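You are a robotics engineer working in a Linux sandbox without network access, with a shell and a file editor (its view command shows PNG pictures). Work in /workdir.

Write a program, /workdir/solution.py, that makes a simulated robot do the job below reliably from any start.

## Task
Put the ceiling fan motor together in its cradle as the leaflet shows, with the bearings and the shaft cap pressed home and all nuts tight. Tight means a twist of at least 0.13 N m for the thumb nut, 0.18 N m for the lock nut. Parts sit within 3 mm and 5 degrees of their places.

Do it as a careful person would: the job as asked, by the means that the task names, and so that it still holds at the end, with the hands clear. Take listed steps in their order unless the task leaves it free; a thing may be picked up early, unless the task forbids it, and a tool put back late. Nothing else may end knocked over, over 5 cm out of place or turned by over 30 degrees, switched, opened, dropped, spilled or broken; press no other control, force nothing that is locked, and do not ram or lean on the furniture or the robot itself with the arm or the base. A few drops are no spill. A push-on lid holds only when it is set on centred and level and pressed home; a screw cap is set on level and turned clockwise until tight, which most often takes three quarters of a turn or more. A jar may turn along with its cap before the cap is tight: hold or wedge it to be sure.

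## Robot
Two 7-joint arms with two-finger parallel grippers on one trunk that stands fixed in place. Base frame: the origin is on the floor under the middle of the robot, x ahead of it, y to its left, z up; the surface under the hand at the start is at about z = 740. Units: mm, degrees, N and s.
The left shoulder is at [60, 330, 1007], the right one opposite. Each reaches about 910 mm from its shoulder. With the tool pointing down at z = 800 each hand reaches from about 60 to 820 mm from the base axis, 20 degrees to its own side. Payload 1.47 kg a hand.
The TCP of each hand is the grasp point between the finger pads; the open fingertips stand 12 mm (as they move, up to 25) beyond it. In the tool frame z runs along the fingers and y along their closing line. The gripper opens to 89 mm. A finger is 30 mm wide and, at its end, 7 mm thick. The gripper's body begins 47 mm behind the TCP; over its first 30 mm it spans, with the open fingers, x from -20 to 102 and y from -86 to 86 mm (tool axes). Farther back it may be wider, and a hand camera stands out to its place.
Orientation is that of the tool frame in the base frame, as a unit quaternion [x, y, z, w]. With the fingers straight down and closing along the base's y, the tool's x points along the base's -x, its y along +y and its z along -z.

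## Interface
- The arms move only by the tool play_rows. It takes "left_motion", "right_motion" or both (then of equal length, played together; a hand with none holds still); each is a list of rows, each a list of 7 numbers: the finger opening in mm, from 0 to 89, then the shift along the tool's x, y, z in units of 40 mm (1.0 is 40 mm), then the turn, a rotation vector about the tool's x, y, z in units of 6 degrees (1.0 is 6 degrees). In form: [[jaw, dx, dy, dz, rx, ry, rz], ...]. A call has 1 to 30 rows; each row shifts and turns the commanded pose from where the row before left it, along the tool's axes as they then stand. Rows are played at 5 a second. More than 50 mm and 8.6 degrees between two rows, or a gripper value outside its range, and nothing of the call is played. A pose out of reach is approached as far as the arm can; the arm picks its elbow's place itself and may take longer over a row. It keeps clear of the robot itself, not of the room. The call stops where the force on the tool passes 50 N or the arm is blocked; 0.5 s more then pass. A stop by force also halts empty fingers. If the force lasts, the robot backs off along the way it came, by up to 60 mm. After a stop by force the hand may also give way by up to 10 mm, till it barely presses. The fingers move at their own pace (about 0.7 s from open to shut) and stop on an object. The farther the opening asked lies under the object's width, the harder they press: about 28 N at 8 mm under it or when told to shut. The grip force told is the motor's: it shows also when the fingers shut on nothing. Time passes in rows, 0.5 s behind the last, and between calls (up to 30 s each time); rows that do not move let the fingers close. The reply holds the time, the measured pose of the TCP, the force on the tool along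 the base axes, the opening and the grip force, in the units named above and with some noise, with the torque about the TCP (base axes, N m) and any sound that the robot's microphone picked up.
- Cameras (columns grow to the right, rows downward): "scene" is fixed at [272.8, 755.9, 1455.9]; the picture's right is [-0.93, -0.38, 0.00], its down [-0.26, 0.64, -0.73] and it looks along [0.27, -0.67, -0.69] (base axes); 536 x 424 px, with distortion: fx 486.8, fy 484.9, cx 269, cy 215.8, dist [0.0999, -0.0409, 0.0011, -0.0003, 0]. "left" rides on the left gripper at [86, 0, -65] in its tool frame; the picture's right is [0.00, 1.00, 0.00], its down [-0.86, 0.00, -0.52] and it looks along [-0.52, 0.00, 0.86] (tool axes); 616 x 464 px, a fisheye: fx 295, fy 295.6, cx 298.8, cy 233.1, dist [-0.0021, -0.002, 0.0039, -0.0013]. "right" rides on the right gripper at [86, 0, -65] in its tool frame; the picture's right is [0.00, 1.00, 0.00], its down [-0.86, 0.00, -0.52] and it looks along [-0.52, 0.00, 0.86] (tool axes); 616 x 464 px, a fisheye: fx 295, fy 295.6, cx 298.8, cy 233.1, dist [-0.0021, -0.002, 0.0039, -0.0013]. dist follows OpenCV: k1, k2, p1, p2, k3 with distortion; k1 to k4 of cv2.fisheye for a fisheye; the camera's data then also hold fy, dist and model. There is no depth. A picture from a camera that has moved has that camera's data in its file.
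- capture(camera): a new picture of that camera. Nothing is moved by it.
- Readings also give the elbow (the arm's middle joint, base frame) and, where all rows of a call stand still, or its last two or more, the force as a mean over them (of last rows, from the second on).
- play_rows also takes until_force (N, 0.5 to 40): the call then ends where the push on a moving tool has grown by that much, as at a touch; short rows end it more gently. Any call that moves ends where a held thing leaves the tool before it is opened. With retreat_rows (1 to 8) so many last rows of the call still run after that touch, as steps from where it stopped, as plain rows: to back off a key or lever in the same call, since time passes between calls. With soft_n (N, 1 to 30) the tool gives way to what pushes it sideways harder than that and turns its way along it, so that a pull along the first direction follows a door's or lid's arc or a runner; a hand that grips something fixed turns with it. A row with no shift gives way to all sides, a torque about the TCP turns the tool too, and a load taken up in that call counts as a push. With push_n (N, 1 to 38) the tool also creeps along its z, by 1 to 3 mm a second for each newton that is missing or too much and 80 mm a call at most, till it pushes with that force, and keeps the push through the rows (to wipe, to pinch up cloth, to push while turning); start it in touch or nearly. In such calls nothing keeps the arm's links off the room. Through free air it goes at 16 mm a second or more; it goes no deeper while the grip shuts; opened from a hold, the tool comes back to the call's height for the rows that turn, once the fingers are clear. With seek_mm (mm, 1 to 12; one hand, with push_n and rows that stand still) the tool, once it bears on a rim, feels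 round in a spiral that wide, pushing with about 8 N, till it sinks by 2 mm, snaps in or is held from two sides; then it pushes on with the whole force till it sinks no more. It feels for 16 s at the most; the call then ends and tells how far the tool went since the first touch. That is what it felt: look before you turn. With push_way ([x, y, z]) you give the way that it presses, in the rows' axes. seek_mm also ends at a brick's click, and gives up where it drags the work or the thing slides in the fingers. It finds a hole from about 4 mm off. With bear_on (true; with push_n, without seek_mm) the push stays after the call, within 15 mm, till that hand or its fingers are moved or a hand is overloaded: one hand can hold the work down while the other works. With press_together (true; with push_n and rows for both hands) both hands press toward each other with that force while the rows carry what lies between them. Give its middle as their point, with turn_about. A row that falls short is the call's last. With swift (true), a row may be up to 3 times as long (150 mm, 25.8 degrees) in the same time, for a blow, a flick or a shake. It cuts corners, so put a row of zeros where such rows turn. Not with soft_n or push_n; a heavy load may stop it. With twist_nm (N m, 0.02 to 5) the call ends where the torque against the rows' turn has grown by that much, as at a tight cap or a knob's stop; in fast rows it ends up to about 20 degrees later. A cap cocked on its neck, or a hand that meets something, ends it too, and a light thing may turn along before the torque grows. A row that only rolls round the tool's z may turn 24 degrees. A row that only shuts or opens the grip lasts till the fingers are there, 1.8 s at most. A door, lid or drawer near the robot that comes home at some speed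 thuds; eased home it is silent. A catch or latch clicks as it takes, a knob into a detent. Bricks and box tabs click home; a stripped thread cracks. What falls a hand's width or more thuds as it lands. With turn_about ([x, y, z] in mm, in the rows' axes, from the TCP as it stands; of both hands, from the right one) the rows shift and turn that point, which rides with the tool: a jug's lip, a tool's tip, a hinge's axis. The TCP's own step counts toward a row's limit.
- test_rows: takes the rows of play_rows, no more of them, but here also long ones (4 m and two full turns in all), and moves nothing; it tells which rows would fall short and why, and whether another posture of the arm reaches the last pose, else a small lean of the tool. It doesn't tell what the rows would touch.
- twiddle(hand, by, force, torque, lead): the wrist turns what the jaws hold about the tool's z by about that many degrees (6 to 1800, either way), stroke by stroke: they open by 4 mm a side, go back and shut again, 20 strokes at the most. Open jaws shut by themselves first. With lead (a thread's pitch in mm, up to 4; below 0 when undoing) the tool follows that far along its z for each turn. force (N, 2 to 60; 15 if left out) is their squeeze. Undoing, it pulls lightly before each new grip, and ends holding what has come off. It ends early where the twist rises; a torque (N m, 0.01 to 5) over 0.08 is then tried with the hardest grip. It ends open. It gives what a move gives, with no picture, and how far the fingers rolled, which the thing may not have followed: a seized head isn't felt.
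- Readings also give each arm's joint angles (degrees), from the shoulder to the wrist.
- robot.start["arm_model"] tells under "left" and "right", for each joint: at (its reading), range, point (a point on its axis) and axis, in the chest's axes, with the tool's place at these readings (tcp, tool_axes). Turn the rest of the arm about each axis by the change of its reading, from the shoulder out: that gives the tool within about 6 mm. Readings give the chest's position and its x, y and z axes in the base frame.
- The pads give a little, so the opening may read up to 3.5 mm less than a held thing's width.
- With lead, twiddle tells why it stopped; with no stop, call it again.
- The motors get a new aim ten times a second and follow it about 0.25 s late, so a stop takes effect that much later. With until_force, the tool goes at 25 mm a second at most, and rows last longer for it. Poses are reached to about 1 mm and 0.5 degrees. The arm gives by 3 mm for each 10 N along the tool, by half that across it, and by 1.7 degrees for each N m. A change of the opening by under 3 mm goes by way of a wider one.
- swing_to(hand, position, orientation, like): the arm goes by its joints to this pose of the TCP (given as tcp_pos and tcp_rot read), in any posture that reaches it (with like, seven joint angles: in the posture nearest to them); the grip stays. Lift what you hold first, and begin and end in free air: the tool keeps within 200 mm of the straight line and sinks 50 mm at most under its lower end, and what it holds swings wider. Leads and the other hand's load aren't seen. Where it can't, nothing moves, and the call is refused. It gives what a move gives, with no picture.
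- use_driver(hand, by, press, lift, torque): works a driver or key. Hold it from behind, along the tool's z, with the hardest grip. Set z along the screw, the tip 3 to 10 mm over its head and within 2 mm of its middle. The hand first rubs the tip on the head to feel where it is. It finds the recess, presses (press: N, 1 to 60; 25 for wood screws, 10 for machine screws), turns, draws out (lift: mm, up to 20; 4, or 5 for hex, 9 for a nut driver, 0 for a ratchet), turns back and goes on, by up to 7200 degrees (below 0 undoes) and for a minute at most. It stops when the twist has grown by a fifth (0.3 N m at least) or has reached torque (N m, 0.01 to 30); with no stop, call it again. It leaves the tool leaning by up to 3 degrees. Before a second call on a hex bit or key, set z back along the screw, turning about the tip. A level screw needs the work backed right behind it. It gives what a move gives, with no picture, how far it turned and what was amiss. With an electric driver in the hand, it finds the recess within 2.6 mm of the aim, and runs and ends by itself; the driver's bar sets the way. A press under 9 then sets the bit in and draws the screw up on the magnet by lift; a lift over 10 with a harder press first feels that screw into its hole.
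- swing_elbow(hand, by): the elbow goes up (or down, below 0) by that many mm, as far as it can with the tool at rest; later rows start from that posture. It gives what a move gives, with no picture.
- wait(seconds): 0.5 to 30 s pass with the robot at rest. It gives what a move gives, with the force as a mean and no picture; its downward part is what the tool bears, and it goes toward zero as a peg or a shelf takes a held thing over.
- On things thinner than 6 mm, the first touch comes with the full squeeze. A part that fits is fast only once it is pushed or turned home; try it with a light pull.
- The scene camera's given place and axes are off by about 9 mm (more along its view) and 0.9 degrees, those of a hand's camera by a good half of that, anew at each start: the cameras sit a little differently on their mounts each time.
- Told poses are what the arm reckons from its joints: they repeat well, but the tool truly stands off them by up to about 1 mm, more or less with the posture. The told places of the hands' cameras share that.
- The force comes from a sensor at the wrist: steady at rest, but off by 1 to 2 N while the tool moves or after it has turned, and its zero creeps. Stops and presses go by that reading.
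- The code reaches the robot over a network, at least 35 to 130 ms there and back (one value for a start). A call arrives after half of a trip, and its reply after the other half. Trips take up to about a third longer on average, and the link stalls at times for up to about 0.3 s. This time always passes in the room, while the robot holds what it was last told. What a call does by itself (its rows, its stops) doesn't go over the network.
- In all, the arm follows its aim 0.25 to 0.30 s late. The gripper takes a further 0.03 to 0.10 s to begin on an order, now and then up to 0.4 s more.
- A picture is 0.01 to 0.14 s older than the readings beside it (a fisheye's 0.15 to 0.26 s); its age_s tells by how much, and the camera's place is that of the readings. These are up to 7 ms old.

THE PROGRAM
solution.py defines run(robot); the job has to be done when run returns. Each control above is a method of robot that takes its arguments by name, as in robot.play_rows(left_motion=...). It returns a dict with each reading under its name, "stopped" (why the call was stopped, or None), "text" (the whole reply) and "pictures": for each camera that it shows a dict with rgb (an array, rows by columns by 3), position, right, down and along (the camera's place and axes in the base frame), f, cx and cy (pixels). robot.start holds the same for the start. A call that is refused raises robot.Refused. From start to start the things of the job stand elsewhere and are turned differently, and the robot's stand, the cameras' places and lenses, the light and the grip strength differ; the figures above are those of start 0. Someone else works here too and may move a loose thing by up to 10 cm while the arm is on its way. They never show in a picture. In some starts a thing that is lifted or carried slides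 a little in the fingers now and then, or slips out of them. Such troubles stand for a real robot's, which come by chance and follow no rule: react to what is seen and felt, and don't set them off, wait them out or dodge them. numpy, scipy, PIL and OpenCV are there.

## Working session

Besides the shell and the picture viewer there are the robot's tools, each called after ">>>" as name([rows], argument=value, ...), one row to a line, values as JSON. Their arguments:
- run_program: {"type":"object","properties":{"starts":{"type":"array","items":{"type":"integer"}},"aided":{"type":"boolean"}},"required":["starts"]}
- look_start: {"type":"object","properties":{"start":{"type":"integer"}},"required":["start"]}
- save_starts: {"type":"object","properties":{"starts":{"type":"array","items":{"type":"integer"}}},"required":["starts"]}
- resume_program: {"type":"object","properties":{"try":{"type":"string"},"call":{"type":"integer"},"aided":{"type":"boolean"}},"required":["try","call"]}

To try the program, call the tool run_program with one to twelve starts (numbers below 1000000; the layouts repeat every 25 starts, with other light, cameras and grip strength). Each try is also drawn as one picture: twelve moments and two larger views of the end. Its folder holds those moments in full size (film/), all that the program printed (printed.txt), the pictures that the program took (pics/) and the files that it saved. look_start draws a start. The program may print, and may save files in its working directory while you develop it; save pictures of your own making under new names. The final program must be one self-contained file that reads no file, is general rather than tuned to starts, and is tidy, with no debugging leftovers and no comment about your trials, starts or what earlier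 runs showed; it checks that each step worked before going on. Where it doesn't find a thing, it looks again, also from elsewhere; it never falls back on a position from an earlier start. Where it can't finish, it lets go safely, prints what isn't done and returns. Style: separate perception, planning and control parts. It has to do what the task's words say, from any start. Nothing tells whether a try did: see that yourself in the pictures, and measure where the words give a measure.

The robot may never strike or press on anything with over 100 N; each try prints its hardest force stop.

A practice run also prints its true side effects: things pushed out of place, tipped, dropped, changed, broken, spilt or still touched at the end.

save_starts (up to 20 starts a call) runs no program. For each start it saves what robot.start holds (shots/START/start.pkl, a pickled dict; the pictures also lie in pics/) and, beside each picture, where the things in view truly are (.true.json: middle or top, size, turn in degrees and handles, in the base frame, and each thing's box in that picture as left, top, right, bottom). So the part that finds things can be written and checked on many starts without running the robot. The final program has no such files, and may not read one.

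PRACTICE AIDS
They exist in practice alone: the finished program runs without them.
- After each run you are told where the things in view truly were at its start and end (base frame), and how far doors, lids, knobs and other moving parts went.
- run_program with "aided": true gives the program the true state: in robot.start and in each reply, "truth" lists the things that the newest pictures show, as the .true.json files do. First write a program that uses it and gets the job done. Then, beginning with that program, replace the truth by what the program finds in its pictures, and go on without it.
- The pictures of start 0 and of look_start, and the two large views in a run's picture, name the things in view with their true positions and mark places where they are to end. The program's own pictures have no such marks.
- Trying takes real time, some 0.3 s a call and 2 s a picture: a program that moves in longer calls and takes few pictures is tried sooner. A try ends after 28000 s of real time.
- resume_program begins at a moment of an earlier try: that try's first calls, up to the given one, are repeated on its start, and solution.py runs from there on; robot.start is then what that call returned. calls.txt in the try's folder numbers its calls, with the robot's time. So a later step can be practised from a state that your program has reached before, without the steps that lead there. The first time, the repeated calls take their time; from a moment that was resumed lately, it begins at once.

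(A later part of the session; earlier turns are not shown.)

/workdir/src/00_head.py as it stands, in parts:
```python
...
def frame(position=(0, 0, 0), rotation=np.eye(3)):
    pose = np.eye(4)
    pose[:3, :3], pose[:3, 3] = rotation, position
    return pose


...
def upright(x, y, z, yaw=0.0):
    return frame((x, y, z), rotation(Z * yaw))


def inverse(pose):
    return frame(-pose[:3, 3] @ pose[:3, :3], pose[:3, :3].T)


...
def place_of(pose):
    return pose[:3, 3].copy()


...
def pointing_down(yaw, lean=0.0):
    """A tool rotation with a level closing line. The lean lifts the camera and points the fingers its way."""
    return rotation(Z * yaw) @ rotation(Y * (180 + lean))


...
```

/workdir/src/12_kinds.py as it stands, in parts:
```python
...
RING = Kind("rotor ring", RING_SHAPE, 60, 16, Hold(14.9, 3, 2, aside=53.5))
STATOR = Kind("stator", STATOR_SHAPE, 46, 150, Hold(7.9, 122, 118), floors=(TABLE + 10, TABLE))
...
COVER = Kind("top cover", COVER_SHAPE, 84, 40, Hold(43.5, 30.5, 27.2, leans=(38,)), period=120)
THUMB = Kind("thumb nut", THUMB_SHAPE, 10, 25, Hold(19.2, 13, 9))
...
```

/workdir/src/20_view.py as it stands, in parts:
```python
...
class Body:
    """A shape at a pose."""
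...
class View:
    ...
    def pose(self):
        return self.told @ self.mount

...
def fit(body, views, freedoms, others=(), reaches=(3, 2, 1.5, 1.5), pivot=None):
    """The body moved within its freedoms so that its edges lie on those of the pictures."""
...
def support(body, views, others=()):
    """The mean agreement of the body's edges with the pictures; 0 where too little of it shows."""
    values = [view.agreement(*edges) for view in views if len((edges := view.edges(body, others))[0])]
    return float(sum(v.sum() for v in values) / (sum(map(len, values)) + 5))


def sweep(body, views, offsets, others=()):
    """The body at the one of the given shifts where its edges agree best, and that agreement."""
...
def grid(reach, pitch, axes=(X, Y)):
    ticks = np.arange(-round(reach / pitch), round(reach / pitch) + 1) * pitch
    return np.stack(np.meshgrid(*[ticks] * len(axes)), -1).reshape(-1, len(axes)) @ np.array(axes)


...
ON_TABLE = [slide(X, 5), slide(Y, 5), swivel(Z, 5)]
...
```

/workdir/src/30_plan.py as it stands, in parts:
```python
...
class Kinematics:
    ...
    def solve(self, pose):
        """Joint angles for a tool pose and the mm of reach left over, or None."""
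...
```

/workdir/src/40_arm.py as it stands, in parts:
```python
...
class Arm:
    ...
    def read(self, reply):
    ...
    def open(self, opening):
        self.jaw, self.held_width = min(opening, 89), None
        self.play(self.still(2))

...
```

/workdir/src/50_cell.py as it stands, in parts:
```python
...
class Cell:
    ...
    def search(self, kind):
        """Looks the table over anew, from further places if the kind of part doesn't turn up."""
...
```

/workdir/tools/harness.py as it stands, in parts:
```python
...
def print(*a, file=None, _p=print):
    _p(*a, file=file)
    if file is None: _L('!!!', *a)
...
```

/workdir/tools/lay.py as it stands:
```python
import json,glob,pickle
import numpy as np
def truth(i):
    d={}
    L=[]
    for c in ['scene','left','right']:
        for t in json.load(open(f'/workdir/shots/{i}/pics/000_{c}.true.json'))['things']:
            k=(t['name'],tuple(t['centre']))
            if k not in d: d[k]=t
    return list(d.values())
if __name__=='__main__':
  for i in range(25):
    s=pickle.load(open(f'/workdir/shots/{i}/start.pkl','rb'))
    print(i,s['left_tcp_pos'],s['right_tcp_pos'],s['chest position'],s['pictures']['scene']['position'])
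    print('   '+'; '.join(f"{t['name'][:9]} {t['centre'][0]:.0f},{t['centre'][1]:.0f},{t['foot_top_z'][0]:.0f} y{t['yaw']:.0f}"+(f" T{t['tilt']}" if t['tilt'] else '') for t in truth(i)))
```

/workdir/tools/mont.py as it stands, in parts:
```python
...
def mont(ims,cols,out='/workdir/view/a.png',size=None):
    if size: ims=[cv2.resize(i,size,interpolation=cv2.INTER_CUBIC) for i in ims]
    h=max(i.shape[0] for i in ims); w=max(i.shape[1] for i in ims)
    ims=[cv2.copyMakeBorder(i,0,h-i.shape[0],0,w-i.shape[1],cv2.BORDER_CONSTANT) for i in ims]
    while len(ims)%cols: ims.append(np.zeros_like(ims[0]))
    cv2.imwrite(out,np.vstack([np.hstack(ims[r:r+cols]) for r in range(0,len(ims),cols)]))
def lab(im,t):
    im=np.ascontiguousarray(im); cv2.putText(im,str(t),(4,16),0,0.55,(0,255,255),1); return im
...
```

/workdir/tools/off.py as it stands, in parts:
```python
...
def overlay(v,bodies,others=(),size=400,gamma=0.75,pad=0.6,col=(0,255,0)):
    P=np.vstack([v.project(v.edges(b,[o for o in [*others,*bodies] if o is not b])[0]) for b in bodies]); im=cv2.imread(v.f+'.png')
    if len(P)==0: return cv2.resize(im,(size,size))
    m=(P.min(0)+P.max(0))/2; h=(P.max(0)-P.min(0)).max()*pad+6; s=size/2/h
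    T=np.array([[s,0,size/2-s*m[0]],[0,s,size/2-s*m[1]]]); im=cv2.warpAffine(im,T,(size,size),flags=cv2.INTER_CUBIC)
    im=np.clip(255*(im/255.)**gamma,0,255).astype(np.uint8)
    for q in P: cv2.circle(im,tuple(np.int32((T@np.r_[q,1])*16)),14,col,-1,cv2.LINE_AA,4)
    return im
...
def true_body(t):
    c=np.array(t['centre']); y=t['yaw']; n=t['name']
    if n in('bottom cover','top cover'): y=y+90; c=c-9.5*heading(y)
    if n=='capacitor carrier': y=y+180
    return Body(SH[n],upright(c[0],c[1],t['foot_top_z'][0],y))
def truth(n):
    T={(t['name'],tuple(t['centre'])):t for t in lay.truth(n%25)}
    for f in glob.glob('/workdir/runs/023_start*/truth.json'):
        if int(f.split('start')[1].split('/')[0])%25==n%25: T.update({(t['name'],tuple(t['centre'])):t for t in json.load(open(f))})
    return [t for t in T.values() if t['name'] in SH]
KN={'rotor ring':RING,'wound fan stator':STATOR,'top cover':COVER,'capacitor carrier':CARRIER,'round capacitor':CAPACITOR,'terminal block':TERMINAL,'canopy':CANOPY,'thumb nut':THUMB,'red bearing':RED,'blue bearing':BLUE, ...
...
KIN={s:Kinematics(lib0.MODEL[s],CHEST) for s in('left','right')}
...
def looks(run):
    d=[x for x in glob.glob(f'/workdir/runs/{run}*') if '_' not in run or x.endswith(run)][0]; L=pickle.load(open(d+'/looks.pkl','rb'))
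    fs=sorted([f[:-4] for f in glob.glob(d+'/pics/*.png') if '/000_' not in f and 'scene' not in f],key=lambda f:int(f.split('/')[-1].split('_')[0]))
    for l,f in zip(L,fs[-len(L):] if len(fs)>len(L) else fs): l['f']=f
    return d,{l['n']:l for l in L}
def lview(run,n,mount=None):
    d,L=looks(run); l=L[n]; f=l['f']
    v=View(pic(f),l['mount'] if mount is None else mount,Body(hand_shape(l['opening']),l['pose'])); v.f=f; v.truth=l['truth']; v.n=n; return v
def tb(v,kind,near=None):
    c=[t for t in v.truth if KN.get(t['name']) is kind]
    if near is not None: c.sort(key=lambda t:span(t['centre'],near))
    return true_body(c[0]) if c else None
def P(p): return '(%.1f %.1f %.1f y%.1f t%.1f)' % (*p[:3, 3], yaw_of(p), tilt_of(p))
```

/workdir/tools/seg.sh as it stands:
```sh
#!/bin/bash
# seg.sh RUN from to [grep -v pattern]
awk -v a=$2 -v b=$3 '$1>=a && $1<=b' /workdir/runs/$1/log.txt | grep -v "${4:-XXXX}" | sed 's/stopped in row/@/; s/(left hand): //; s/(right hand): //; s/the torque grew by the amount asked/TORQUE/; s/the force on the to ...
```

```bash
cd /workdir && cat tools/off.py tools/mont.py tools/ed.py tools/exp.py; tools/seg.sh 027_start224 325 380
```

```text
"""offline helpers: loads the src files into this namespace"""
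import glob,json,os,sys,time,pickle
sys.path.insert(0,'/workdir/tools')
for f in sorted(glob.glob('/workdir/src/[0-9]*.py')): exec(compile(open(f).read(),f,'exec'))
from mont import mont,lab
import lay
np.set_printoptions(suppress=True,linewidth=200,precision=2)
CAM=frame((86,0,-65),np.array([[0,1,0],[-.8563,0,-.5165],[-.5165,0,.8563]]).T)
def pic(f):
    p=json.load(open(f+'.json')); p['rgb']=cv2.imread(f+'.png')[...,::-1]; return p
def view(f,mount=None,opening=89):
    p=pic(f); told=frame(p['position'],np.array([p['right'],p['down'],p['along']]).T)
    v=View(p,np.eye(4) if mount is None else mount,Body(hand_shape(opening),told@inverse(CAM))); v.f=f; return v
def files(run,side='*'):
    return [f[:-4] for f in sorted(glob.glob(f'/workdir/runs/{run}/pics/*_{side}.png')) if 'scene' not in f and '/000_' not in f]
def overlay(v,bodies,others=(),size=400,gamma=0.75,pad=0.6,col=(0,255,0)):
    P=np.vstack([v.project(v.edges(b,[o for o in [*others,*bodies] if o is not b])[0]) for b in bodies]); im=cv2.imread(v.f+'.png')
    if len(P)==0: return cv2.resize(im,(size,size))
    m=(P.min(0)+P.max(0))/2; h=(P.max(0)-P.min(0)).max()*pad+6; s=size/2/h
    T=np.array([[s,0,size/2-s*m[0]],[0,s,size/2-s*m[1]]]); im=cv2.warpAffine(im,T,(size,size),flags=cv2.INTER_CUBIC)
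    im=np.clip(255*(im/255.)**gamma,0,255).astype(np.uint8)
    for q in P: cv2.circle(im,tuple(np.int32((T@np.r_[q,1])*16)),14,col,-1,cv2.LINE_AA,4)
    return im
SH={'rotor ring':RING_SHAPE,'wound fan stator':STATOR_SHAPE,'top cover':COVER_SHAPE,'capacitor carrier':CARRIER_SHAPE,'round capacitor':CAPACITOR_SHAPE,'terminal block':TERMINAL_SHAPE,'canopy':CANOPY_SHAPE,'thumb nut':THUMB_SHAPE,'red bearing':RED_SHAPE,'blue bearing':BLUE_SHAPE,'lock nut':LOCK_SHAPE,'shaft cap':CAP_SHAPE,'bottom cover':BASE_SHAPE}
def true_body(t):
    c=np.array(t['centre']); y=t['yaw']; n=t['name']
    if n in('bottom cover','top cover'): y=y+90; c=c-9.5*heading(y)
    if n=='capacitor carrier': y=y+180
    return Body(SH[n],upright(c[0],c[1],t['foot_top_z'][0],y))
def truth(n):
    T={(t['name'],tuple(t['centre'])):t for t in lay.truth(n%25)}
    for f in glob.glob('/workdir/runs/023_start*/truth.json'):
        if int(f.split('start')[1].split('/')[0])%25==n%25: T.update({(t['name'],tuple(t['centre'])):t for t in json.load(open(f))})
    return [t for t in T.values() if t['name'] in SH]
KN={'rotor ring':RING,'wound fan stator':STATOR,'top cover':COVER,'capacitor carrier':CARRIER,'round capacitor':CAPACITOR,'terminal block':TERMINAL,'canopy':CANOPY,'thumb nut':THUMB,'red bearing':RED,'blue bearing':BLUE,'lock nut':LOCK,'shaft cap':CAP,'bottom cover':BASE}
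import lib0
CHEST=frame((0,0,1007))
KIN={s:Kinematics(lib0.MODEL[s],CHEST) for s in('left','right')}
@lru_cache(None)
def looks(run):
    d=[x for x in glob.glob(f'/workdir/runs/{run}*') if '_' not in run or x.endswith(run)][0]; L=pickle.load(open(d+'/looks.pkl','rb'))
    fs=sorted([f[:-4] for f in glob.glob(d+'/pics/*.png') if '/000_' not in f and 'scene' not in f],key=lambda f:int(f.split('/')[-1].split('_')[0]))
    for l,f in zip(L,fs[-len(L):] if len(fs)>len(L) else fs): l['f']=f
    return d,{l['n']:l for l in L}
def lview(run,n,mount=None):
    d,L=looks(run); l=L[n]; f=l['f']
    v=View(pic(f),l['mount'] if mount is None else mount,Body(hand_shape(l['opening']),l['pose'])); v.f=f; v.truth=l['truth']; v.n=n; return v
def tb(v,kind,near=None):
    c=[t for t in v.truth if KN.get(t['name']) is kind]
    if near is not None: c.sort(key=lambda t:span(t['centre'],near))
    return true_body(c[0]) if c else None
def P(p): return '(%.1f %.1f %.1f y%.1f t%.1f)' % (*p[:3, 3], yaw_of(p), tilt_of(p))
import cv2,numpy as np,sys
def mont(ims,cols,out='/workdir/view/a.png',size=None):
    if size: ims=[cv2.resize(i,size,interpolation=cv2.INTER_CUBIC) for i in ims]
    h=max(i.shape[0] for i in ims); w=max(i.shape[1] for i in ims)
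    ims=[cv2.copyMakeBorder(i,0,h-i.shape[0],0,w-i.shape[1],cv2.BORDER_CONSTANT) for i in ims]
    while len(ims)%cols: ims.append(np.zeros_like(ims[0]))
    cv2.imwrite(out,np.vstack([np.hstack(ims[r:r+cols]) for r in range(0,len(ims),cols)]))
def lab(im,t):
    im=np.ascontiguousarray(im); cv2.putText(im,str(t),(4,16),0,0.55,(0,255,255),1); return im
if __name__=='__main__':
    import glob
    fs=sorted(glob.glob(sys.argv[1]))
    if len(sys.argv)>3: fs=eval('fs['+sys.argv[3]+']')
    mont([lab(cv2.imread(f),f.split('/')[-1]) for f in fs],int(sys.argv[2]))
"""edit helper: R(file_prefix, old, new)"""
import glob
def R(pre,a,b):
    f=glob.glob(f'/workdir/src/{pre}*.py')[0] if pre[0].isdigit() else '/workdir/'+pre
    s=open(f).read(); assert s.count(a)==1,(pre,s.count(a),a[:80]); open(f,'w').write(s.replace(a,b))
def D(pre,start,end,new):
    """replace from start up to (not including) end"""
    f=glob.glob(f'/workdir/src/{pre}*.py')[0] if pre[0].isdigit() else '/workdir/'+pre
    s=open(f).read(); assert s.count(start)==1,(pre,s.count(start),start); i=s.index(start); j=s.index(end,i+1) if end else len(s)
    open(f,'w').write(s[:i]+new+s[j:])
"""exp.py FILE: solution.py = sources + the experiment's run()"""
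import sys,glob
s=''.join(open(f).read() for f in sorted(glob.glob('/workdir/src/[0-9]*.py')))
open('/workdir/solution.py','w').write(s+'\nnp.set_printoptions(suppress=True,linewidth=250,precision=0)\n'+open(sys.argv[1]).read())
 325 476.0 . l follow 4 625.8 19.8 863.5 y179.8 l37 o52.4 F [-0.3 0.1 -0.1] J68,32,-40 
 325 476.0 sharpen top cover [321, 324] was (632.8 20.6 778.0 y0.1 t0.0) now (632.0 20.0 777.8 y-0.2 t0.0) s0.61 TRUE(631.8 20.2 778..818 y-120 t0)
 325 476.0 inspect top cover [321, 324] want (632.8 20.6 778.0 y0.1 t0.0) seen (632.0 20.0 777.8 y-0.2 t0.0) m0.61 TRUE(631.8 20.2 778..818 y-120 t0)
 325 476.0 === STEP 5 thumb nut cpu 50 mem 305 10:42:14
 325 476.0 # pick thumb nut left lean 28
 326 479.7 . l open 2 625.9 19.9 863.6 y179.8 l37 o35.5 F [0. 0. 0.1] 
 327 481.2 . l follow 4 626.6 19.9 946.3 y179.8 l37 o35.5 F [ 0. 0. -0.1] J72,23,-44 
 328 484.4 . l follow 13 442.5 -69.4 856.6 y90.0 l28 o35.5 F [ 0. 0.3 -0.2] J26,15,16 
 329 485.4 . l follow 2 443.1 -68.3 838.9 y90.0 l28 o35.5 F [ 0. 0.4 -0.2] J26,18,16 
 331 486.5 recognise thumb nut [331] was (443.2 -73.3 740.0 y-0.0 t0.0) now (442.4 -72.8 740.0 y0.0 t0.0) m0.65 TRUE(443.0 -74.0 740..765 y150 t0)
 332 488.0 . l follow 4 442.7 -68.6 804.0 y90.2 l28 o35.5 F [ 0.2 0.6 -0.2] J25,22,18 
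 333 489.8 . l touch 6 {'uf': 5} 442.5 -68.7 782.4 y90.1 l28 o35.5 F [ 0. 0. -0.1] 
 335 490.9 sharpen thumb nut [331, 335] was (442.4 -72.8 740.0 y0.0 t0.0) now (442.5 -72.7 740.3 y0.0 t0.0) s0.61 TRUE(443.0 -74.0 740..765 y150 t0)
 336 492.0 . l settle 2 442.5 -68.5 779.4 y90.0 l28 o35.5 F [-0.2 0.1 0. ] 
 337 493.2 . l open 2 442.5 -68.5 779.3 y90.1 l28 o19.9 F [-0.1 0. 0.2] 
 339 494.3 grip_seen thumb nut [339] was (442.6 -72.9 740.3 y0.0 t0.0) now (442.6 -72.9 740.3 y0.0 t0.1) s0.47 TRUE(443.0 -74.0 740..765 y150 t0)
 340 495.8 . l follow 4 442.2 -68.4 799.4 y90.0 l28 o19.9 F [-0.1 0. -0.3] J26,23,17 
 341 500.5 . l follow 20 708.5 23.4 887.3 y74.7 l28 o19.9 F [-0.3 0.2 -0.3] J12,59,9 
 342 501.7 . l follow 3 708.4 23.9 848.3 y74.7 l28 o19.9 F [-0.1 0.2 -0.2] J12,60,10 
 343 503.2 . l follow 4 687.8 66.0 847.3 y75.1 l28 o19.9 F [-0.1 0.2 -0.2] J9,50,7 
 346 505.7 . l follow 4 708.3 23.9 848.0 y74.8 l28 o19.9 F [ 0. 0.1 -0.2] J13,60,7 
 349 507.9 . l follow 2 708.3 23.9 848.1 y74.8 l28 o19.9 F [-0.1 0.1 0. ] J13,60,7 
 349 507.9 grip_seen thumb nut [345, 348] was (707.2 19.7 809.1 y-15.3 t0.1) now (707.1 19.1 810.4 y-15.3 t1.5) s0.43 TRUE(707.0 19.0 809..834 y135 t0)
 349 507.9 sharpen top cover [345, 348] was (632.0 20.0 778.0 y-0.2 t0.0) now (632.5 20.9 778.7 y-0.3 t0.0) s0.61 TRUE(631.8 20.2 778..818 y-120 t0)
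 349 507.9 # lower (707.5 20.5 800.7 y-15.3 t0.0) .. (707.5 20.5 784.7 y-15.3 t0.0) stop 791.7, tool-foot 37.8
 350 509.0 . l follow 2 708.3 23.7 848.0 y74.8 l27 o19.9 F [-0.1 0.1 -0.3] J14,60,7 
 351 509.9 . l touch 2 {'uf': 4} 708.3 24.7 839.4 y74.6 l27 o19.9 F [-0.1 -0.2 -0.2] 
 352 510.9 . l settle 2 708.1 24.8 837.7 y74.6 l27 o19.9 F [-0.3 -0.1 -0.1] 
 353 511.9 . l settle 2 708.9 23.6 838.6 y74.6 l27 o19.9 F [ 0. -0.1 -0.2] 
 354 512.9 . l settle 2 708.0 24.8 838.6 y74.6 l27 o19.9 F [ 0.1 0. -0.2] 
 355 513.9 . l settle 2 708.0 24.8 838.5 y74.6 l27 o19.9 F [ 0. 0. -0.2] 
 356 515.9 . l touch 8 {'uf': 4} 708.1 24.5 827.3 y74.6 l27 o19.9 F [-3.6 1. 1.5] @ 7 FORCE
 357 518.1 . l press 8 {'push_n': 5} 708.2 24.4 827.3 y75.0 l27 o19.9 F [-5.4 2. 4.9] 
 358 518.9 . l ease_off 1 708.2 24.4 827.3 y75.1 l27 o19.9 F [-4.6 1.5 2.7] 
 359 519.6 . l ease_off 1 708.2 24.3 827.3 y75.1 l27 o19.9 F [-3.6 1.1 0.1] 
 360 520.8 . l open 2 709.2 24.1 828.1 y75.1 l27 o27.9 F [-0.1 -0.1 0.1] 
 361 522.0 . l follow 3 709.2 24.2 856.8 y75.1 l27 o27.9 F [-0.1 0.1 0. ] J13,59,7 
 362 523.4 . l follow 3 664.3 72.2 857.0 y75.1 l27 o27.9 F [ 0. 0.1 -0.1] J9,43,8 
 365 526.0 . l follow 3 709.8 24.2 857.0 y75.1 l27 o27.9 F [-0.1 0.2 0.5] J13,60,8 
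 368 528.1 . l follow 2 709.6 24.2 856.5 y75.1 l27 o27.9 F [-0.1 0.1 0.2] J13,60,8 
 368 528.1 sharpen thumb nut [364, 367] was (707.5 20.5 788.0 y-15.3 t0.0) now (707.1 20.7 788.1 y-15.3 t0.0) s0.66 TRUE(707.0 19.0 788..813 y135 t0)
 368 528.1 inspect thumb nut [364, 367] want (707.5 20.5 788.0 y-15.3 t0.0) seen (707.1 20.7 788.1 y-15.3 t0.0) m0.65 TRUE(707.0 19.0 788..813 y135 t0)
 368 528.1 # tighten_thumb_nut 
 369 529.8 . l open 2 709.6 24.3 856.5 y75.1 l27 o28.9 F [-0.1 -0.1 0.3] 
 369 529.8 !!! thumb nut: the left hand has no clear way
 369 529.8 # withdraw 
 370 531.5 . l follow 3 709.5 24.0 894.4 y75.1 l27 o28.9 F [-0.3 0.1 0.2] J13,59,8 
 371 535.5 . l follow 17 535.3 479.9 1011.6 y179.8 l0 o28.9 F [ 0.3 -0.2 0. ] J3,4,-21 
 372 536.8 . l swing_to 534.7 479.9 1010.1 y-179.8 l0 o28.9 F [ 0.3 -0.4 -0.1] 
 372 536.8 # tighten_thumb_nut 
 373 537.8 . l open 2 534.7 480.0 1010.1 y-179.8 l0 o28.9 F [ 0.2 -0.5 0. ] 
 374 543.6 . l follow 24 706.1 20.7 857.9 y-0.1 l0 o28.9 F [-0.4 0.1 0.6] J19,68,23 
 375 544.6 . l settle 2 707.2 20.9 852.2 y-0.0 l0 o28.9 F [-0.2 -0.1 0.7] 
 376 545.6 . l settle 2 707.2 19.7 851.5 y-0.0 l0 o28.9 F [-0.4 0.3 0.7] 
 377 546.6 . l settle 2 707.3 20.8 850.4 y-0.0 l0 o28.9 F [-0.4 0.3 0.6] 
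 378 548.6 . l touch 7 {'uf': 5} 706.6 21.1 827.5 y0.0 l0 o28.9 F [-0.4 -0.4 1.7] 
 379 549.5 . l settle 2 706.5 20.9 827.1 y0.0 l0 o28.9 F [-0.6 0. 3.2] 
 380 550.5 . l settle 2 706.7 21.0 827.1 y0.0 l0 o28.9 F [-1. 0.1 4.4] 
```

```bash
cd /workdir && grep -h grip_seen runs/027_*/log.txt runs/025_*/log.txt | python3 -c "
import sys,re,collections
d=collections.defaultdict(list)
for l in sys.stdin:
    m=re.search(r'grip_seen (.*?) \[(.*?)\] was \((\S+) (\S+) (\S+) .*?now \((\S+) (\S+) (\S+) y\S+ t(\S+)\) s(\S+) TRUE\((\S+) (\S+) (\d+)\.\.\d+ y\S+ t(\d+)',l)
    if not m: print('?',l[:150]); continue
    k=m.group(1); n=len(m.group(2).split(','))
    d[k,n].append('%+.1f/%+.0f/%.2f'%(float(m.group(8))-float(m.group(5)), float(m.group(8))-float(m.group(13)), float(m.group(10))))
for k in sorted(d): print(k,' '.join(d[k]))
"
```

```text
('blue bearing', 1) -0.2/-0/0.61 -0.5/-1/0.60 -0.4/-1/0.59 -0.2/-1/0.67 -0.3/-1/0.56 -0.2/-1/0.57 +0.1/-0/0.58 +0.5/+0/0.56 -1.1/-2/0.64 -0.1/-0/0.59 +0.9/+0/0.62 -0.2/-0/0.62 +0.5/-1/0.59
('blue bearing', 2) +0.2/+0/0.59 -0.3/-2/0.58 +1.4/+1/0.63 -0.3/-1/0.56 -0.8/-1/0.58 +0.0/-1/0.57 -0.1/-0/0.55 +0.9/+1/0.56 +1.2/+0/0.58 +0.7/+0/0.59 -0.2/+1/0.49 +0.1/+0/0.60 +0.3/+0/0.63
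('canopy', 1) +0.6/-1/0.52 -0.1/-2/0.64 -0.1/-1/0.52 +0.0/-1/0.52 +0.0/-1/0.56 -0.2/-1/0.54 +0.0/-1/0.52 +0.1/-1/0.47 +0.1/-1/0.52 -0.1/-1/0.55 +0.2/-1/0.52
('canopy', 2) -0.2/-0/0.53 -0.4/-2/0.64 +0.2/-1/0.48 +0.4/-1/0.53 -0.2/-0/0.56 +0.3/-1/0.50 -0.3/-1/0.54 -0.5/-1/0.53 -0.3/-1/0.57 -0.1/-1/0.53
('capacitor', 1) +0.4/+1/0.66 +0.1/+0/0.55 +0.0/+0/0.55 +0.1/-0/0.80 +0.3/+1/0.65 +0.2/+0/0.62 +0.1/+1/0.49 +0.1/+1/0.55 +0.1/+0/0.60 +0.1/+0/0.53
('capacitor', 2) +0.0/+1/0.61 +0.8/+1/0.55 +0.6/+1/0.52 -0.9/-2/0.63 +0.6/+2/0.56 -0.1/+0/0.56 +0.2/+1/0.59 -0.2/+1/0.54 -0.2/+1/0.55 +0.3/+1/0.61
('carrier', 1) -0.2/+0/0.55 -0.4/+0/0.51 +0.3/+0/0.58 +0.1/+0/0.55 -0.2/+0/0.55 +0.1/+0/0.50 +0.0/-0/0.54 +0.3/+1/0.54 -0.1/+0/0.53 -0.1/+0/0.49
('carrier', 2) +0.4/+1/0.51 +0.1/-0/0.49 +0.1/+1/0.57 -0.1/+0/0.52 -0.1/+1/0.55 +0.0/+0/0.50 +0.2/+0/0.50 -0.2/+0/0.56 +0.2/+1/0.58 +0.4/+1/0.48
('lock nut', 1) -0.1/+0/0.52 +0.0/+0/0.46 +0.1/+0/0.36 +0.1/+0/0.46 +0.0/+0/0.52 -1.8/-2/0.63 -0.1/-0/0.58 +0.1/+0/0.58 -0.1/+0/0.68 +0.1/-0/0.42
('lock nut', 2) +0.2/-0/0.42 +0.6/+0/0.44 -0.3/+0/0.43 -0.5/-1/0.58 -0.4/+0/0.40 -0.7/-3/0.58 -0.5/-1/0.44 -0.8/-0/0.43 -0.7/-0/0.52 +0.5/+1/0.39
('red bearing', 1) +0.1/+1/0.54 +0.2/+0/0.61 +0.4/+0/0.55 +0.0/+0/0.62 +0.1/+0/0.58 +0.0/+0/0.57 +0.2/+1/0.60 +0.1/+1/0.63 +0.1/+1/0.62 +0.1/+1/0.61 +0.1/+0/0.54 +0.2/+1/0.62 +0.2/+1/0.64 +0.1/+1/0.54 +0.3/+0/0.56 +0.1/+0/0.61
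('red bearing', 2) -0.5/+0/0.54 -0.5/-0/0.53 +0.3/+0/0.56 -0.5/+0/0.63 +0.6/+1/0.63 +0.2/+2/0.46 -0.3/+0/0.69 +0.7/+1/0.68 -0.2/-1/0.49 +0.4/+1/0.56 +0.5/+1/0.67 +0.2/+0/0.63 -0.4/-0/0.58
('rotor ring', 1) -0.7/-1/0.55 +0.0/+0/0.56 -0.3/-1/0.60 +0.1/-0/0.62 +0.2/+0/0.57 -1.0/-1/0.50 -0.1/+0/0.61 -0.5/-0/0.56 -0.1/+0/0.53 -0.7/-1/0.59 -0.1/+0/0.64 +0.2/-0/0.54 -0.1/-0/0.55
('rotor ring', 2) -1.1/+1/0.62 -0.6/+0/0.61 -4.7/+1/0.60 -0.8/+0/0.53 -1.6/+0/0.57 -2.0/+1/0.49 -1.2/+1/0.55 +0.9/+1/0.54 -2.3/+1/0.45 -1.5/-1/0.51 -0.9/+0/0.55 -4.1/+3/0.47 -0.6/-0/0.52
('shaft cap', 1) +0.1/-0/0.53 +0.0/-1/0.32 +0.0/-1/0.36 +0.0/-1/0.50 +0.0/+0/0.31 +0.2/-1/0.38 +0.1/-1/0.49 +0.7/+0/0.50 +0.2/-1/0.46 +0.1/-1/0.46
('shaft cap', 2) +0.6/+0/0.49 -0.1/-0/0.48 +0.1/+0/0.55 +0.0/-0/0.53 +0.0/+0/0.48 +0.4/-1/0.51 -0.2/-1/0.51 -0.2/+1/0.56 +0.0/-1/0.49 +0.2/-1/0.61
('stator', 1) +0.7/+1/0.48 +1.1/+2/0.53 +0.8/+1/0.44 +0.3/+1/0.51 +0.3/+1/0.51 +0.2/+1/0.54 +1.0/+1/0.51 +0.7/+2/0.53 +0.4/-0/0.45 +0.3/+1/0.59 +1.0/+2/0.60 +0.2/+0/0.55 +0.7/+1/0.50
('stator', 2) +0.0/+2/0.49 -0.1/+2/0.54 +0.1/+0/0.47 -0.5/+1/0.52 -0.6/+0/0.51 -0.2/+1/0.46 -0.5/+1/0.51 +0.0/+2/0.55 -0.3/+1/0.49 +0.3/+2/0.58 -0.2/+1/0.54 -0.1/+1/0.54 -0.5/+0/0.58
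('terminal block', 1) +0.2/-0/0.55 +0.1/-1/0.52 +0.1/-0/0.65 -0.2/-1/0.39 +0.1/-0/0.63 +0.2/-0/0.59 +0.1/+0/0.55 +0.0/-0/0.55 -0.1/-0/0.59 +0.1/-1/0.57
('terminal block', 2) +0.3/+0/0.45 +0.2/-1/0.50 -1.4/-0/0.63 -3.4/-4/0.44 +0.0/-0/0.63 +0.1/-1/0.55 +0.0/+0/0.48 -0.6/-1/0.56 +0.0/-0/0.58 -0.1/-1/0.58
('thumb nut', 1) +0.0/+1/0.65 +0.0/+0/0.50 +0.1/+0/0.58 +0.0/+0/0.60 +0.1/+0/0.54 +0.0/+0/0.62 +0.0/-0/0.57 +0.2/+0/0.54 -0.1/-0/0.58 +0.0/+0/0.59 +0.0/+0/0.54 +0.1/+0/0.61 +0.0/+1/0.63 +0.0/+1/0.64 -0.1/+0/0.56 +0.0/+1/0.65 +0.0/+0/0.54 +0.0/+1/0.61 +6.0/+6/0.13 +0.3/+0/0.42 +0.1/+0/0.51 +0.0/+0/0.47 +0.0/-1/0.54 -0.1/+0/0.69 -0.1/+0/0.64 +0.0/+0/0.54 +0.0/+0/0.55 +0.1/+0/0.63 +1.2/+1/0.53 -0.2/+0/0.63 +0.0/+0/0.56 +0.0/+0/0.52 -0.1/+0/0.68 +0.0/+0/0.57 -0.1/+0/0.54
('thumb nut', 2) -0.4/+0/0.60 +0.5/+1/0.48 +0.1/+0/0.54 +0.2/+1/0.53 +0.0/+0/0.55 +0.2/+0/0.56 +0.5/+0/0.45 +0.3/+1/0.52 -0.2/-0/0.54 +0.0/+1/0.57 -0.6/-0/0.54 +0.1/+0/0.53 -0.9/-0/0.60 -0.1/+0/0.61 +0.0/+0/0.51 +0.2/+1/0.52 -0.4/-0/0.54 -0.2/+1/0.47 -11.4/-6/0.07 -1.0/-0/0.49 +0.1/-0/0.55 +1.3/+1/0.43 +0.1/-0/0.49 +0.4/+0/0.57 +0.3/+0/0.53 -0.2/+1/0.56 -0.3/+1/0.50 -0.7/+1/0.56 -0.5/+0/0.56 -1.9/+1/0.53 -0.2/+1/0.48 +0.0/-0/0.56 +0.3/+1/0.50 +0.1/+0/0.56
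('top cover', 1) +0.0/+0/0.62 +0.0/+1/0.64 +0.1/+0/0.64 -0.2/+0/0.62 +0.0/+0/0.62 -0.2/+0/0.64 +0.1/+0/0.67 -0.1/+0/0.65 +0.2/+0/0.55 -0.7/-1/0.61 -0.2/-0/0.51 +0.1/+0/0.56 +0.1/+0/0.51 -0.1/+0/0.58
('top cover', 2) -0.4/+1/0.54 -0.1/+1/0.59 -0.3/+0/0.58 +0.0/+1/0.56 -0.1/+2/0.59 -0.1/+1/0.57 +0.3/+0/0.55 -4.9/-4/0.41 +0.4/+0/0.57 +0.1/+1/0.50 -0.1/+1/0.48 -0.2/-0/0.48
```

```bash
cd /workdir && cat > /tmp/a1.py <<'E'
exec(open('/workdir/tools/off.py').read())
ims=[]
for run,ns,k in (('027_start216',(355,362,367,370),THUMB),('027_start224',(299,304,307),COVER)):
    for n in ns:
        v=lview(run,n); b=tb(v,k,place_of(v.hand.pose)); ims.append(lab(overlay(v,[b],size=380,pad=1.2 if k is THUMB else 0.6),f'{run} {n}'))
        print(n,P(b.pose),support(b,[v]))
mont(ims,4)
E
python3 /tmp/a1.py; tools/seg.sh 027_start224 380 402;  tools/seg.sh 027_start224 610 624; tools/seg.sh 027_start224 890 910
```

```text
355 (473.0 170.0 740.0 y-137.0 t0.0) 0.05188432925096711
362 (473.0 168.0 740.0 y-137.0 t0.0) 0.05273554961386544
367 (595.0 -36.0 809.0 y-137.0 t0.0) 0.014745893502659169
370 (619.0 196.0 808.0 y-137.0 t0.0) 0.04813773351755829
299 (532.3 210.5 740.0 y-92.0 t0.0) 0.4854697090519147
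304 (563.8 -94.8 917.0 y-120.0 t0.0) 0.45745895702163525
307 (559.8 134.2 918.0 y-120.0 t0.0) 0.4562218522168641
 380 550.5 . l settle 2 706.7 21.0 827.1 y0.0 l0 o28.9 F [-1. 0.1 4.4] 
 381 551.5 . l settle 2 707.0 20.8 826.9 y0.0 l0 o28.9 F [-0.9 -0.2 4. ] 
 382 553.0 . l roll 2 707.1 21.0 826.8 y-0.3 l0 o26.8 F [-0.8 -0.4 4.7] 
 383 554.4 . l roll 2 {'twist_nm': 0.13} 707.0 19.5 827.0 y-0.3 l0 o19.6 F [-1. -0.8 5.5] 
 384 556.2 . l roll 2 707.5 21.0 826.7 y0.2 l0 o27.6 F [-0.8 0.1 5.8] 
 385 557.4 . l roll 2 {'twist_nm': 0.13} 707.2 20.0 826.9 y0.1 l0 o19.6 F [-0.6 -1.1 6.1] 
 386 559.2 . l roll 2 706.9 21.1 826.6 y0.2 l0 o26.8 F [-1. -0.4 7. ] 
 387 560.4 . l roll 2 {'twist_nm': 0.13} 706.7 20.0 826.6 y-0.3 l0 o19.6 F [-0.7 -0.3 6.4] 
 388 562.0 . l roll 2 707.1 21.3 826.9 y0.3 l0 o27.6 F [-1.1 -0.1 7.9] 
 389 563.2 . l roll 2 {'twist_nm': 0.13} 707.2 20.3 826.8 y0.3 l0 o19.6 F [-3.5 0.9 7.6] 
 390 564.8 . l roll 2 706.8 20.7 826.4 y-0.2 l1 o27.6 F [-0.7 0. 7.8] 
 391 566.0 . l roll 2 {'twist_nm': 0.13} 706.7 20.4 826.5 y-0.1 l1 o19.6 F [-1.5 -0.6 7.8] 
 392 567.6 . l roll 2 706.8 20.5 826.8 y0.0 l0 o27.6 F [-1. 0.5 9.3] 
 393 568.8 . l roll 2 {'twist_nm': 0.13} 706.6 20.3 826.6 y-0.0 l1 o19.6 F [-1.5 0.3 8.7] 
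 394 570.4 . l roll 2 707.2 21.0 826.7 y0.1 l0 o27.6 F [-1.1 -0.3 9.7] 
 395 571.6 . l roll 2 {'twist_nm': 0.13} 705.9 20.6 826.5 y-0.3 l1 o19.6 F [-2.2 -0.5 9.3] 
 396 573.2 . l roll 2 706.8 20.2 826.7 y0.0 l0 o27.6 F [-1.9 0.3 10.3] 
 397 574.4 . l roll 2 {'twist_nm': 0.13} 706.3 20.5 826.5 y0.0 l0 o19.6 F [-0.8 0.2 9.8] 
 398 576.2 . l roll 2 707.0 20.7 826.7 y0.0 l0 o27.6 F [-1.1 -0.2 9.7] 
 399 577.4 . l roll 2 {'twist_nm': 0.13} 706.1 20.7 826.6 y0.0 l0 o19.6 F [-4. 1. 10.1] 
 400 579.3 . l roll 2 706.5 21.0 826.4 y0.1 l1 o27.6 F [-1.2 0.2 11.3] 
 401 580.5 . l roll 2 {'twist_nm': 0.13} 706.3 20.9 826.3 y0.1 l1 o19.6 F [-1.2 -0.3 10.9] 
 402 582.1 . l roll 2 706.4 20.8 826.8 y0.2 l0 o27.6 F [-1.6 0.3 11.1] 
 610 852.0 . l roll 2 {'twist_nm': 0.13} 706.7 21.1 827.0 y-0.1 l1 o18.8 F [-1. 1. 9.9] stops so far: 2, the hardest at 60 N
 611 853.7 . l roll 2 706.8 20.1 827.2 y-0.1 l0 o27.2 F [-1. -0.1 10.3] stops so far: 2, the hardest at 60 N
 612 854.9 . l roll 2 {'twist_nm': 0.13} 706.8 21.1 827.1 y0.0 l0 o19.2 F [-1.1 0.6 10.8] stops so far: 2, the hardest at 60 N
 613 856.6 . l roll 2 707.3 20.8 827.6 y0.1 l0 o27.2 F [-1.4 0. 12.9] stops so far: 2, the hardest at 60 N
 614 857.8 . l roll 2 {'twist_nm': 0.13} 706.6 21.1 827.1 y0.2 l0 o19.2 F [-1.6 0.2 11.7] stops so far: 2, the hardest at 60 N
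 615 859.5 . l roll 2 706.5 20.7 827.2 y-0.1 l0 o27.2 F [-1.4 -0.1 12.6] stops so far: 2, the hardest at 60 N
 616 860.7 . l roll 2 {'twist_nm': 0.13} 705.7 21.0 826.8 y-0.0 l1 o19.2 F [-0.1 -0.8 12. ] stops so far: 2, the hardest at 60 N
 617 862.8 . l roll 2 707.2 20.7 827.2 y0.1 l0 o27.2 F [-1.6 -0.1 14.1] stops so far: 2, the hardest at 60 N
 618 863.9 . l roll 2 {'twist_nm': 0.13} 706.2 20.9 827.0 y-0.0 l1 o18.8 F [-1.2 -0.4 13.5] stops so far: 2, the hardest at 60 N
 619 865.5 . l roll 2 706.7 20.7 826.9 y0.1 l1 o27.2 F [-1.6 0.2 14. ] stops so far: 2, the hardest at 60 N
 620 866.9 . l roll 2 {'twist_nm': 0.13} 706.5 20.7 827.0 y0.1 l1 o19.2 F [-1.3 0.3 14.6] stops so far: 2, the hardest at 60 N
 621 868.5 . l roll 2 706.7 20.6 827.3 y-0.2 l1 o27.2 F [-1.7 -0.8 16.7] stops so far: 2, the hardest at 60 N
 622 880.2 . l twiddle {'by': 50, 'torque': 0.18, 'lead': 0.8} 705.7 21.1 826.9 y10.8 l0 o30.0 F [-0.3 -0.2 0.3] stops so far: 2, the hardest at 60 N / fingers rolled: 50.0 / strokes: 1
 622 880.2 !!! thumb nut: it does not get tight
 622 880.2 # withdraw 
 623 881.5 . l follow 3 706.5 21.7 864.5 y10.8 l0 o30.0 F [ 0. 0. -0.1] J21,67,17 stops so far: 2, the hardest at 60 N
 624 886.7 . l follow 23 533.4 478.6 1010.7 y-179.8 l0 o30.0 F [ 0.7 -0.8 -0.5] J-6,3,-11 stops so far: 2, the hardest at 60 N
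 890 1252.9 . l settle 2 705.9 21.2 826.9 y-0.0 l1 o26.8 F [-0.2 1.7 28.3] stops so far: 6, the hardest at 60 N
 891 1253.9 . l settle 2 706.4 20.6 827.1 y-0.1 l1 o26.8 F [-0.8 2.1 30.1] stops so far: 6, the hardest at 60 N
 892 1254.9 . l settle 2 706.7 20.8 827.1 y-0.1 l1 o26.8 F [-1.5 1.8 30.4] stops so far: 6, the hardest at 60 N
 893 1256.1 . l roll 2 {'twist_nm': 0.13} 706.7 22.6 827.1 y0.3 l1 o19.9 F [-3. 4.2 31. ] stops so far: 6, the hardest at 60 N
 894 1258.1 . l roll 2 707.6 20.8 827.7 y0.2 l0 o26.8 F [-1.7 1.6 33.1] stops so far: 6, the hardest at 60 N
 895 1259.1 . l settle 2 706.3 21.3 827.1 y0.1 l1 o26.8 F [-1. 2.1 32.6] stops so far: 6, the hardest at 60 N
 896 1260.1 . l settle 2 706.7 20.8 827.5 y-0.2 l1 o26.8 F [-1.1 2. 33.9] stops so far: 6, the hardest at 60 N
 897 1261.3 . l twiddle {'by': 50, 'torque': 0.18, 'lead': 0.8} 706.8 22.8 827.0 y0.0 l1 o19.9 F [ 0.7 1.5 20.6] stops so far: 6, the hardest at 60 N / fingers rolled: 0.0 / strokes: 0 / stopped: the 
 897 1261.3 !!! thumb nut: it does not get tight
 897 1261.3 # withdraw 
 898 1263.4 . l swing_to 725.7 111.2 860.9 y35.0 l2 o0.0 F [ 2.4 1.7 -5.1] stops so far: 6, the hardest at 60 N / stopped the held thing left the tool
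 898 1263.4 # tighten_thumb_nut 
 899 1265.6 . l open 2 737.4 120.9 886.2 y35.7 l1 o28.9 F [-0.1 -0.4 -0.3] stops so far: 6, the hardest at 60 N
 900 1267.8 . l follow 6 698.1 11.8 852.0 y-0.8 l1 o28.9 F [-0.2 -0.1 0. ] J21,70,19 stops so far: 6, the hardest at 60 N
 900 1267.8 !!! thumb nut: the left arm fell short by 15 mm: out of reach
 900 1267.8 # withdraw 
 901 1271.7 . l swing_to 534.9 480.4 1010.0 y-179.7 l0 o28.9 F [ 0.3 -0.8 -0.7] stops so far: 6, the hardest at 60 N
 901 1271.7 # tighten_thumb_nut 
 902 1272.7 . l open 2 535.2 479.9 1010.0 y-179.8 l0 o28.9 F [ 0.3 -0.8 -0.8] stops so far: 6, the hardest at 60 N
 903 1278.6 . l follow 24 704.6 20.5 858.7 y-0.3 l0 o28.9 F [-0.5 -0.1 -0.1] J17,68,28 stops so far: 6, the hardest at 60 N
 904 1279.6 . l follow 2 706.8 19.8 856.0 y0.1 l0 o28.9 F [-0.3 -0.1 0. ] J20,72,28 stops so far: 6, the hardest at 60 N
 905 1280.6 . l settle 2 707.9 21.1 851.5 y0.1 l0 o28.9 F [-0.3 -0.1 0. ] stops so far: 6, the hardest at 60 N
 906 1281.6 . l settle 2 706.9 20.9 851.7 y0.1 l0 o28.9 F [-0.4 -0.2 -0.2] stops so far: 6, the hardest at 60 N
 907 1283.9 . l touch 7 {'uf': 5} 706.6 20.9 829.9 y0.1 l0 o28.9 F [-0.3 0.2 0.8] stops so far: 6, the hardest at 60 N / @ 7 FORCE
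 907 1283.9 !!! thumb nut: the hand met something on its way down
 907 1283.9 !!! Stopped, as the hand met something on its way down. Not done: thumb nut, thumb nut, thumb nut, carrier, lock nut, terminal block, capacitor, canopy, shaft cap.
 907 1283.9 # withdraw 
 908 1285.3 . l follow 2 706.6 21.1 859.6 y0.1 l0 o28.9 F [0. 0. 0.2] J19,69,26 stops so far: 6, the hardest at 60 N
 909 1290.7 . l follow 24 536.4 479.6 1011.2 y180.0 l0 o28.9 F [ 0.8 -0.6 -0.7] J-17,4,0 stops so far: 6, the hardest at 60 N
 910 1291.5 . l swing_to 535.2 479.8 1010.1 y179.9 l0 o28.9 F [ 0.8 -0.5 -0.6] stops so far: 6, the hardest at 60 N
 910 1291.5 === END cpu 58 11:13:01
```

View /workdir/view/a.png

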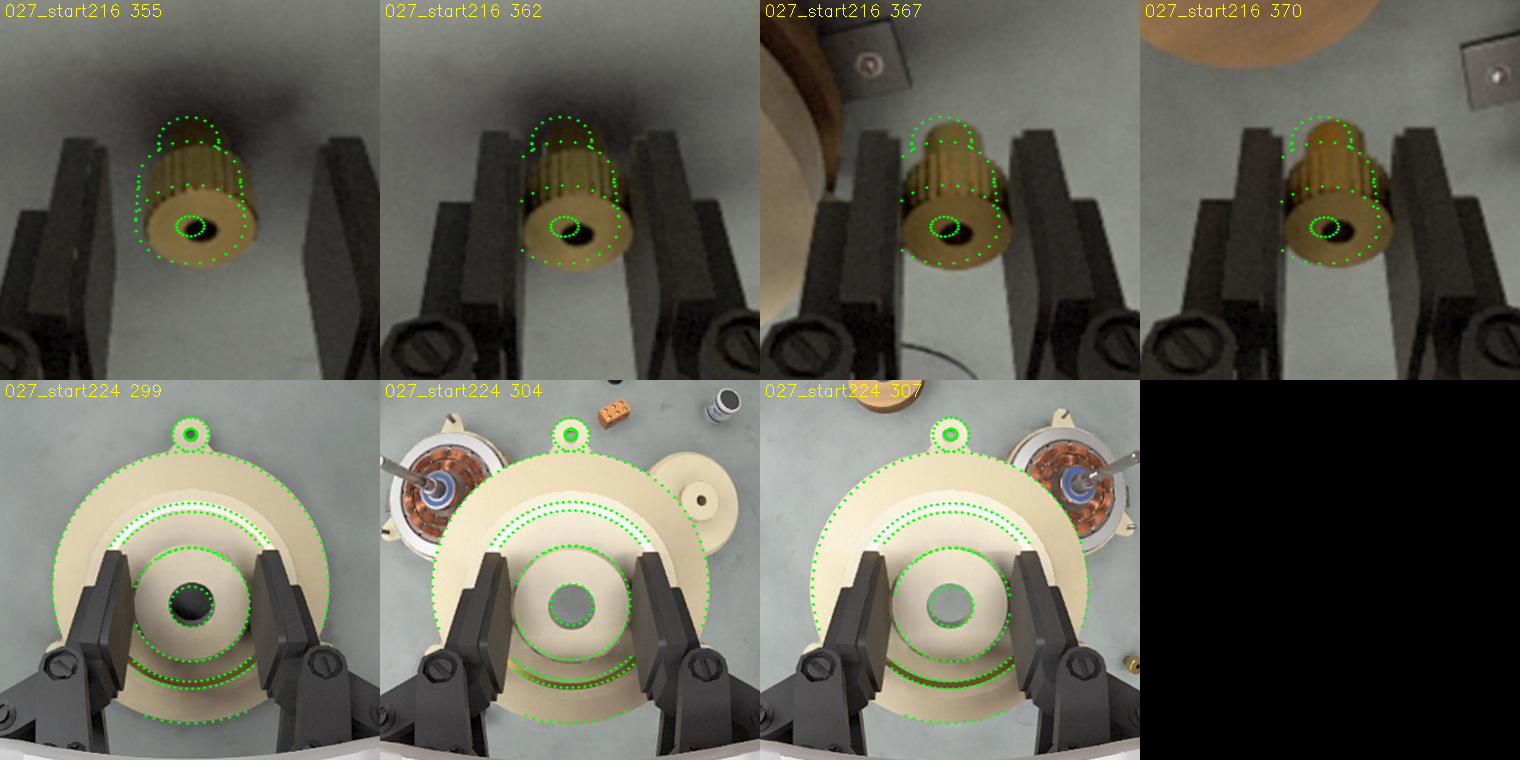

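```bash
cd /workdir && cat > /tmp/a2.py <<'E'
exec(open('/workdir/tools/off.py').read())
K={k.name:k for k in KN.values()}
for run in sorted(glob.glob('/workdir/runs/027_*')):
    run=run.split('/')[-1]; out={'left':[],'right':[]}
    for l in open(f'/workdir/runs/{run}/log.txt'):
        m=re.search(r'grip_seen (.*?) \[(\d+)\] was \((\S+) (\S+) (\S+) y(\S+)',l)
        if not m or K[m.group(1)] in (RING,STATOR): continue
        k=K[m.group(1)]; n=int(m.group(2)); v=lview(run,n); pose=upright(*map(float,m.group(3,4,5,6)))
        b=fit(sweep(Body(k.shape,pose),[v],grid(3,0.3))[0],[v],ON_TABLE)
        g=inverse(v.hand.pose)@b.pose
        out[looks(run)[1][n]['side']].append('%s%+.1f'%(k.name[:3],g[1,3]))
    for s in out: print(run,s,' '.join(out[s]))
k=KIN['left']; print(k.length)
for s,p in (('left',(707,20)),('right',(707,20)),('left',(707,70)),('right',(657,-30)),('left',(657,-30))):
    print(s,p,[None if (r:=KIN[s].solve(frame((*p,z),pointing_down(180)))) is None else round(r[1],1) for z in (826,841,856,886)])
import collections
print(collections.Counter(tuple(np.round(true_body(t).pose[:2,3])) for n in range(25) for t in truth(n) if t['name']=='bottom cover'))
E
python3 /tmp/a2.py; sed -n 112,132p src/30_plan.py
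```

```text
027_start200 left red+0.3 top-0.4 thu-0.2 thu+0.3
027_start200 right blu+0.6 thu+1.4 car+0.6 loc+0.9 ter+1.0 cap+0.7 can+0.3 sha+0.5
027_start203 left top-0.2 loc+0.7
027_start203 right red+0.6 blu+1.2 thu+1.9 thu+1.2 thu-0.0 car+1.2 ter+1.8 cap+1.2 can+1.0 sha+1.8
027_start204 left top+1.0 cap-0.6
027_start204 right red+1.1 blu+1.0 thu+1.0 thu+0.7 thu+1.0 car+1.2 loc+1.5 ter+1.3 can+0.8 sha+0.7
027_start205 left red+0.6
027_start205 right 
027_start212 left red+1.0 top+0.5 thu+1.4 loc-1.1 ter-0.4
027_start212 right blu+1.0 thu+0.2 thu+0.1 car+0.5 cap+0.3 can+0.1 sha+0.9
027_start213 left red+0.3 blu-0.6 top+0.4 thu+0.3 thu-0.0 cap-0.7
027_start213 right thu+0.5 car+0.4 loc+0.9 ter+0.2 can+0.7 can+0.6 sha+0.6
027_start215 left top+1.6 thu+0.4 thu+0.0
027_start215 right red+0.5 blu+0.0 thu+0.6 car+0.5 loc+0.6 ter+0.4 cap+0.3 can+0.7 sha+0.1
027_start216 left red+1.4 top+0.3 thu+1.5
027_start216 right blu+0.1 thu-0.4 thu+0.4
027_start223 left 
027_start223 right 
027_start224 left red-0.9 red-1.0 blu-0.7 top-0.5 thu+0.1
027_start224 right 
648.8044294189151
left (707, 20) [np.float64(4.2), np.float64(2.7), np.float64(0.4), None]
right (707, 20) [None, None, None, None]
left (707, 70) [np.float64(24.4), np.float64(22.6), np.float64(20.5), np.float64(15.3)]
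right (657, -30) [np.float64(53.1), np.float64(51.2), np.float64(49.0), np.float64(43.5)]
left (657, -30) [np.float64(24.6), np.float64(22.8), np.float64(20.7), np.float64(15.5)]
Counter({(np.float64(582.0), np.float64(70.0)): 9, (np.float64(582.0), np.float64(-30.0)): 7, (np.float64(582.0), np.float64(120.0)): 4, (np.float64(582.0), np.float64(20.0)): 2, (np.float64(632.0), np.float64(70.0)): 1, (np.float64(632.0), np.float64(20.0)): 1})

def burden(opening, part=None, grip=None):
    """Points on the hand and on what it holds, in the tool frame."""
    points = [hand_points(round(opening), 14)]
    if part:
        points += [transform(grip, solid.surface(12)) for solid in part.kind.shape.solids]
    return np.vstack(points)


@dataclass
class Transfer:
    """A way to move a part: the hand, its pose in the part's frame, and the turn of the part at its goal."""
    side: str
    hand: np.ndarray
    turn: float
    cost: float


class Planner:
    def __init__(self, kinematics, room):
        self.kinematics, self.room = kinematics, room
```

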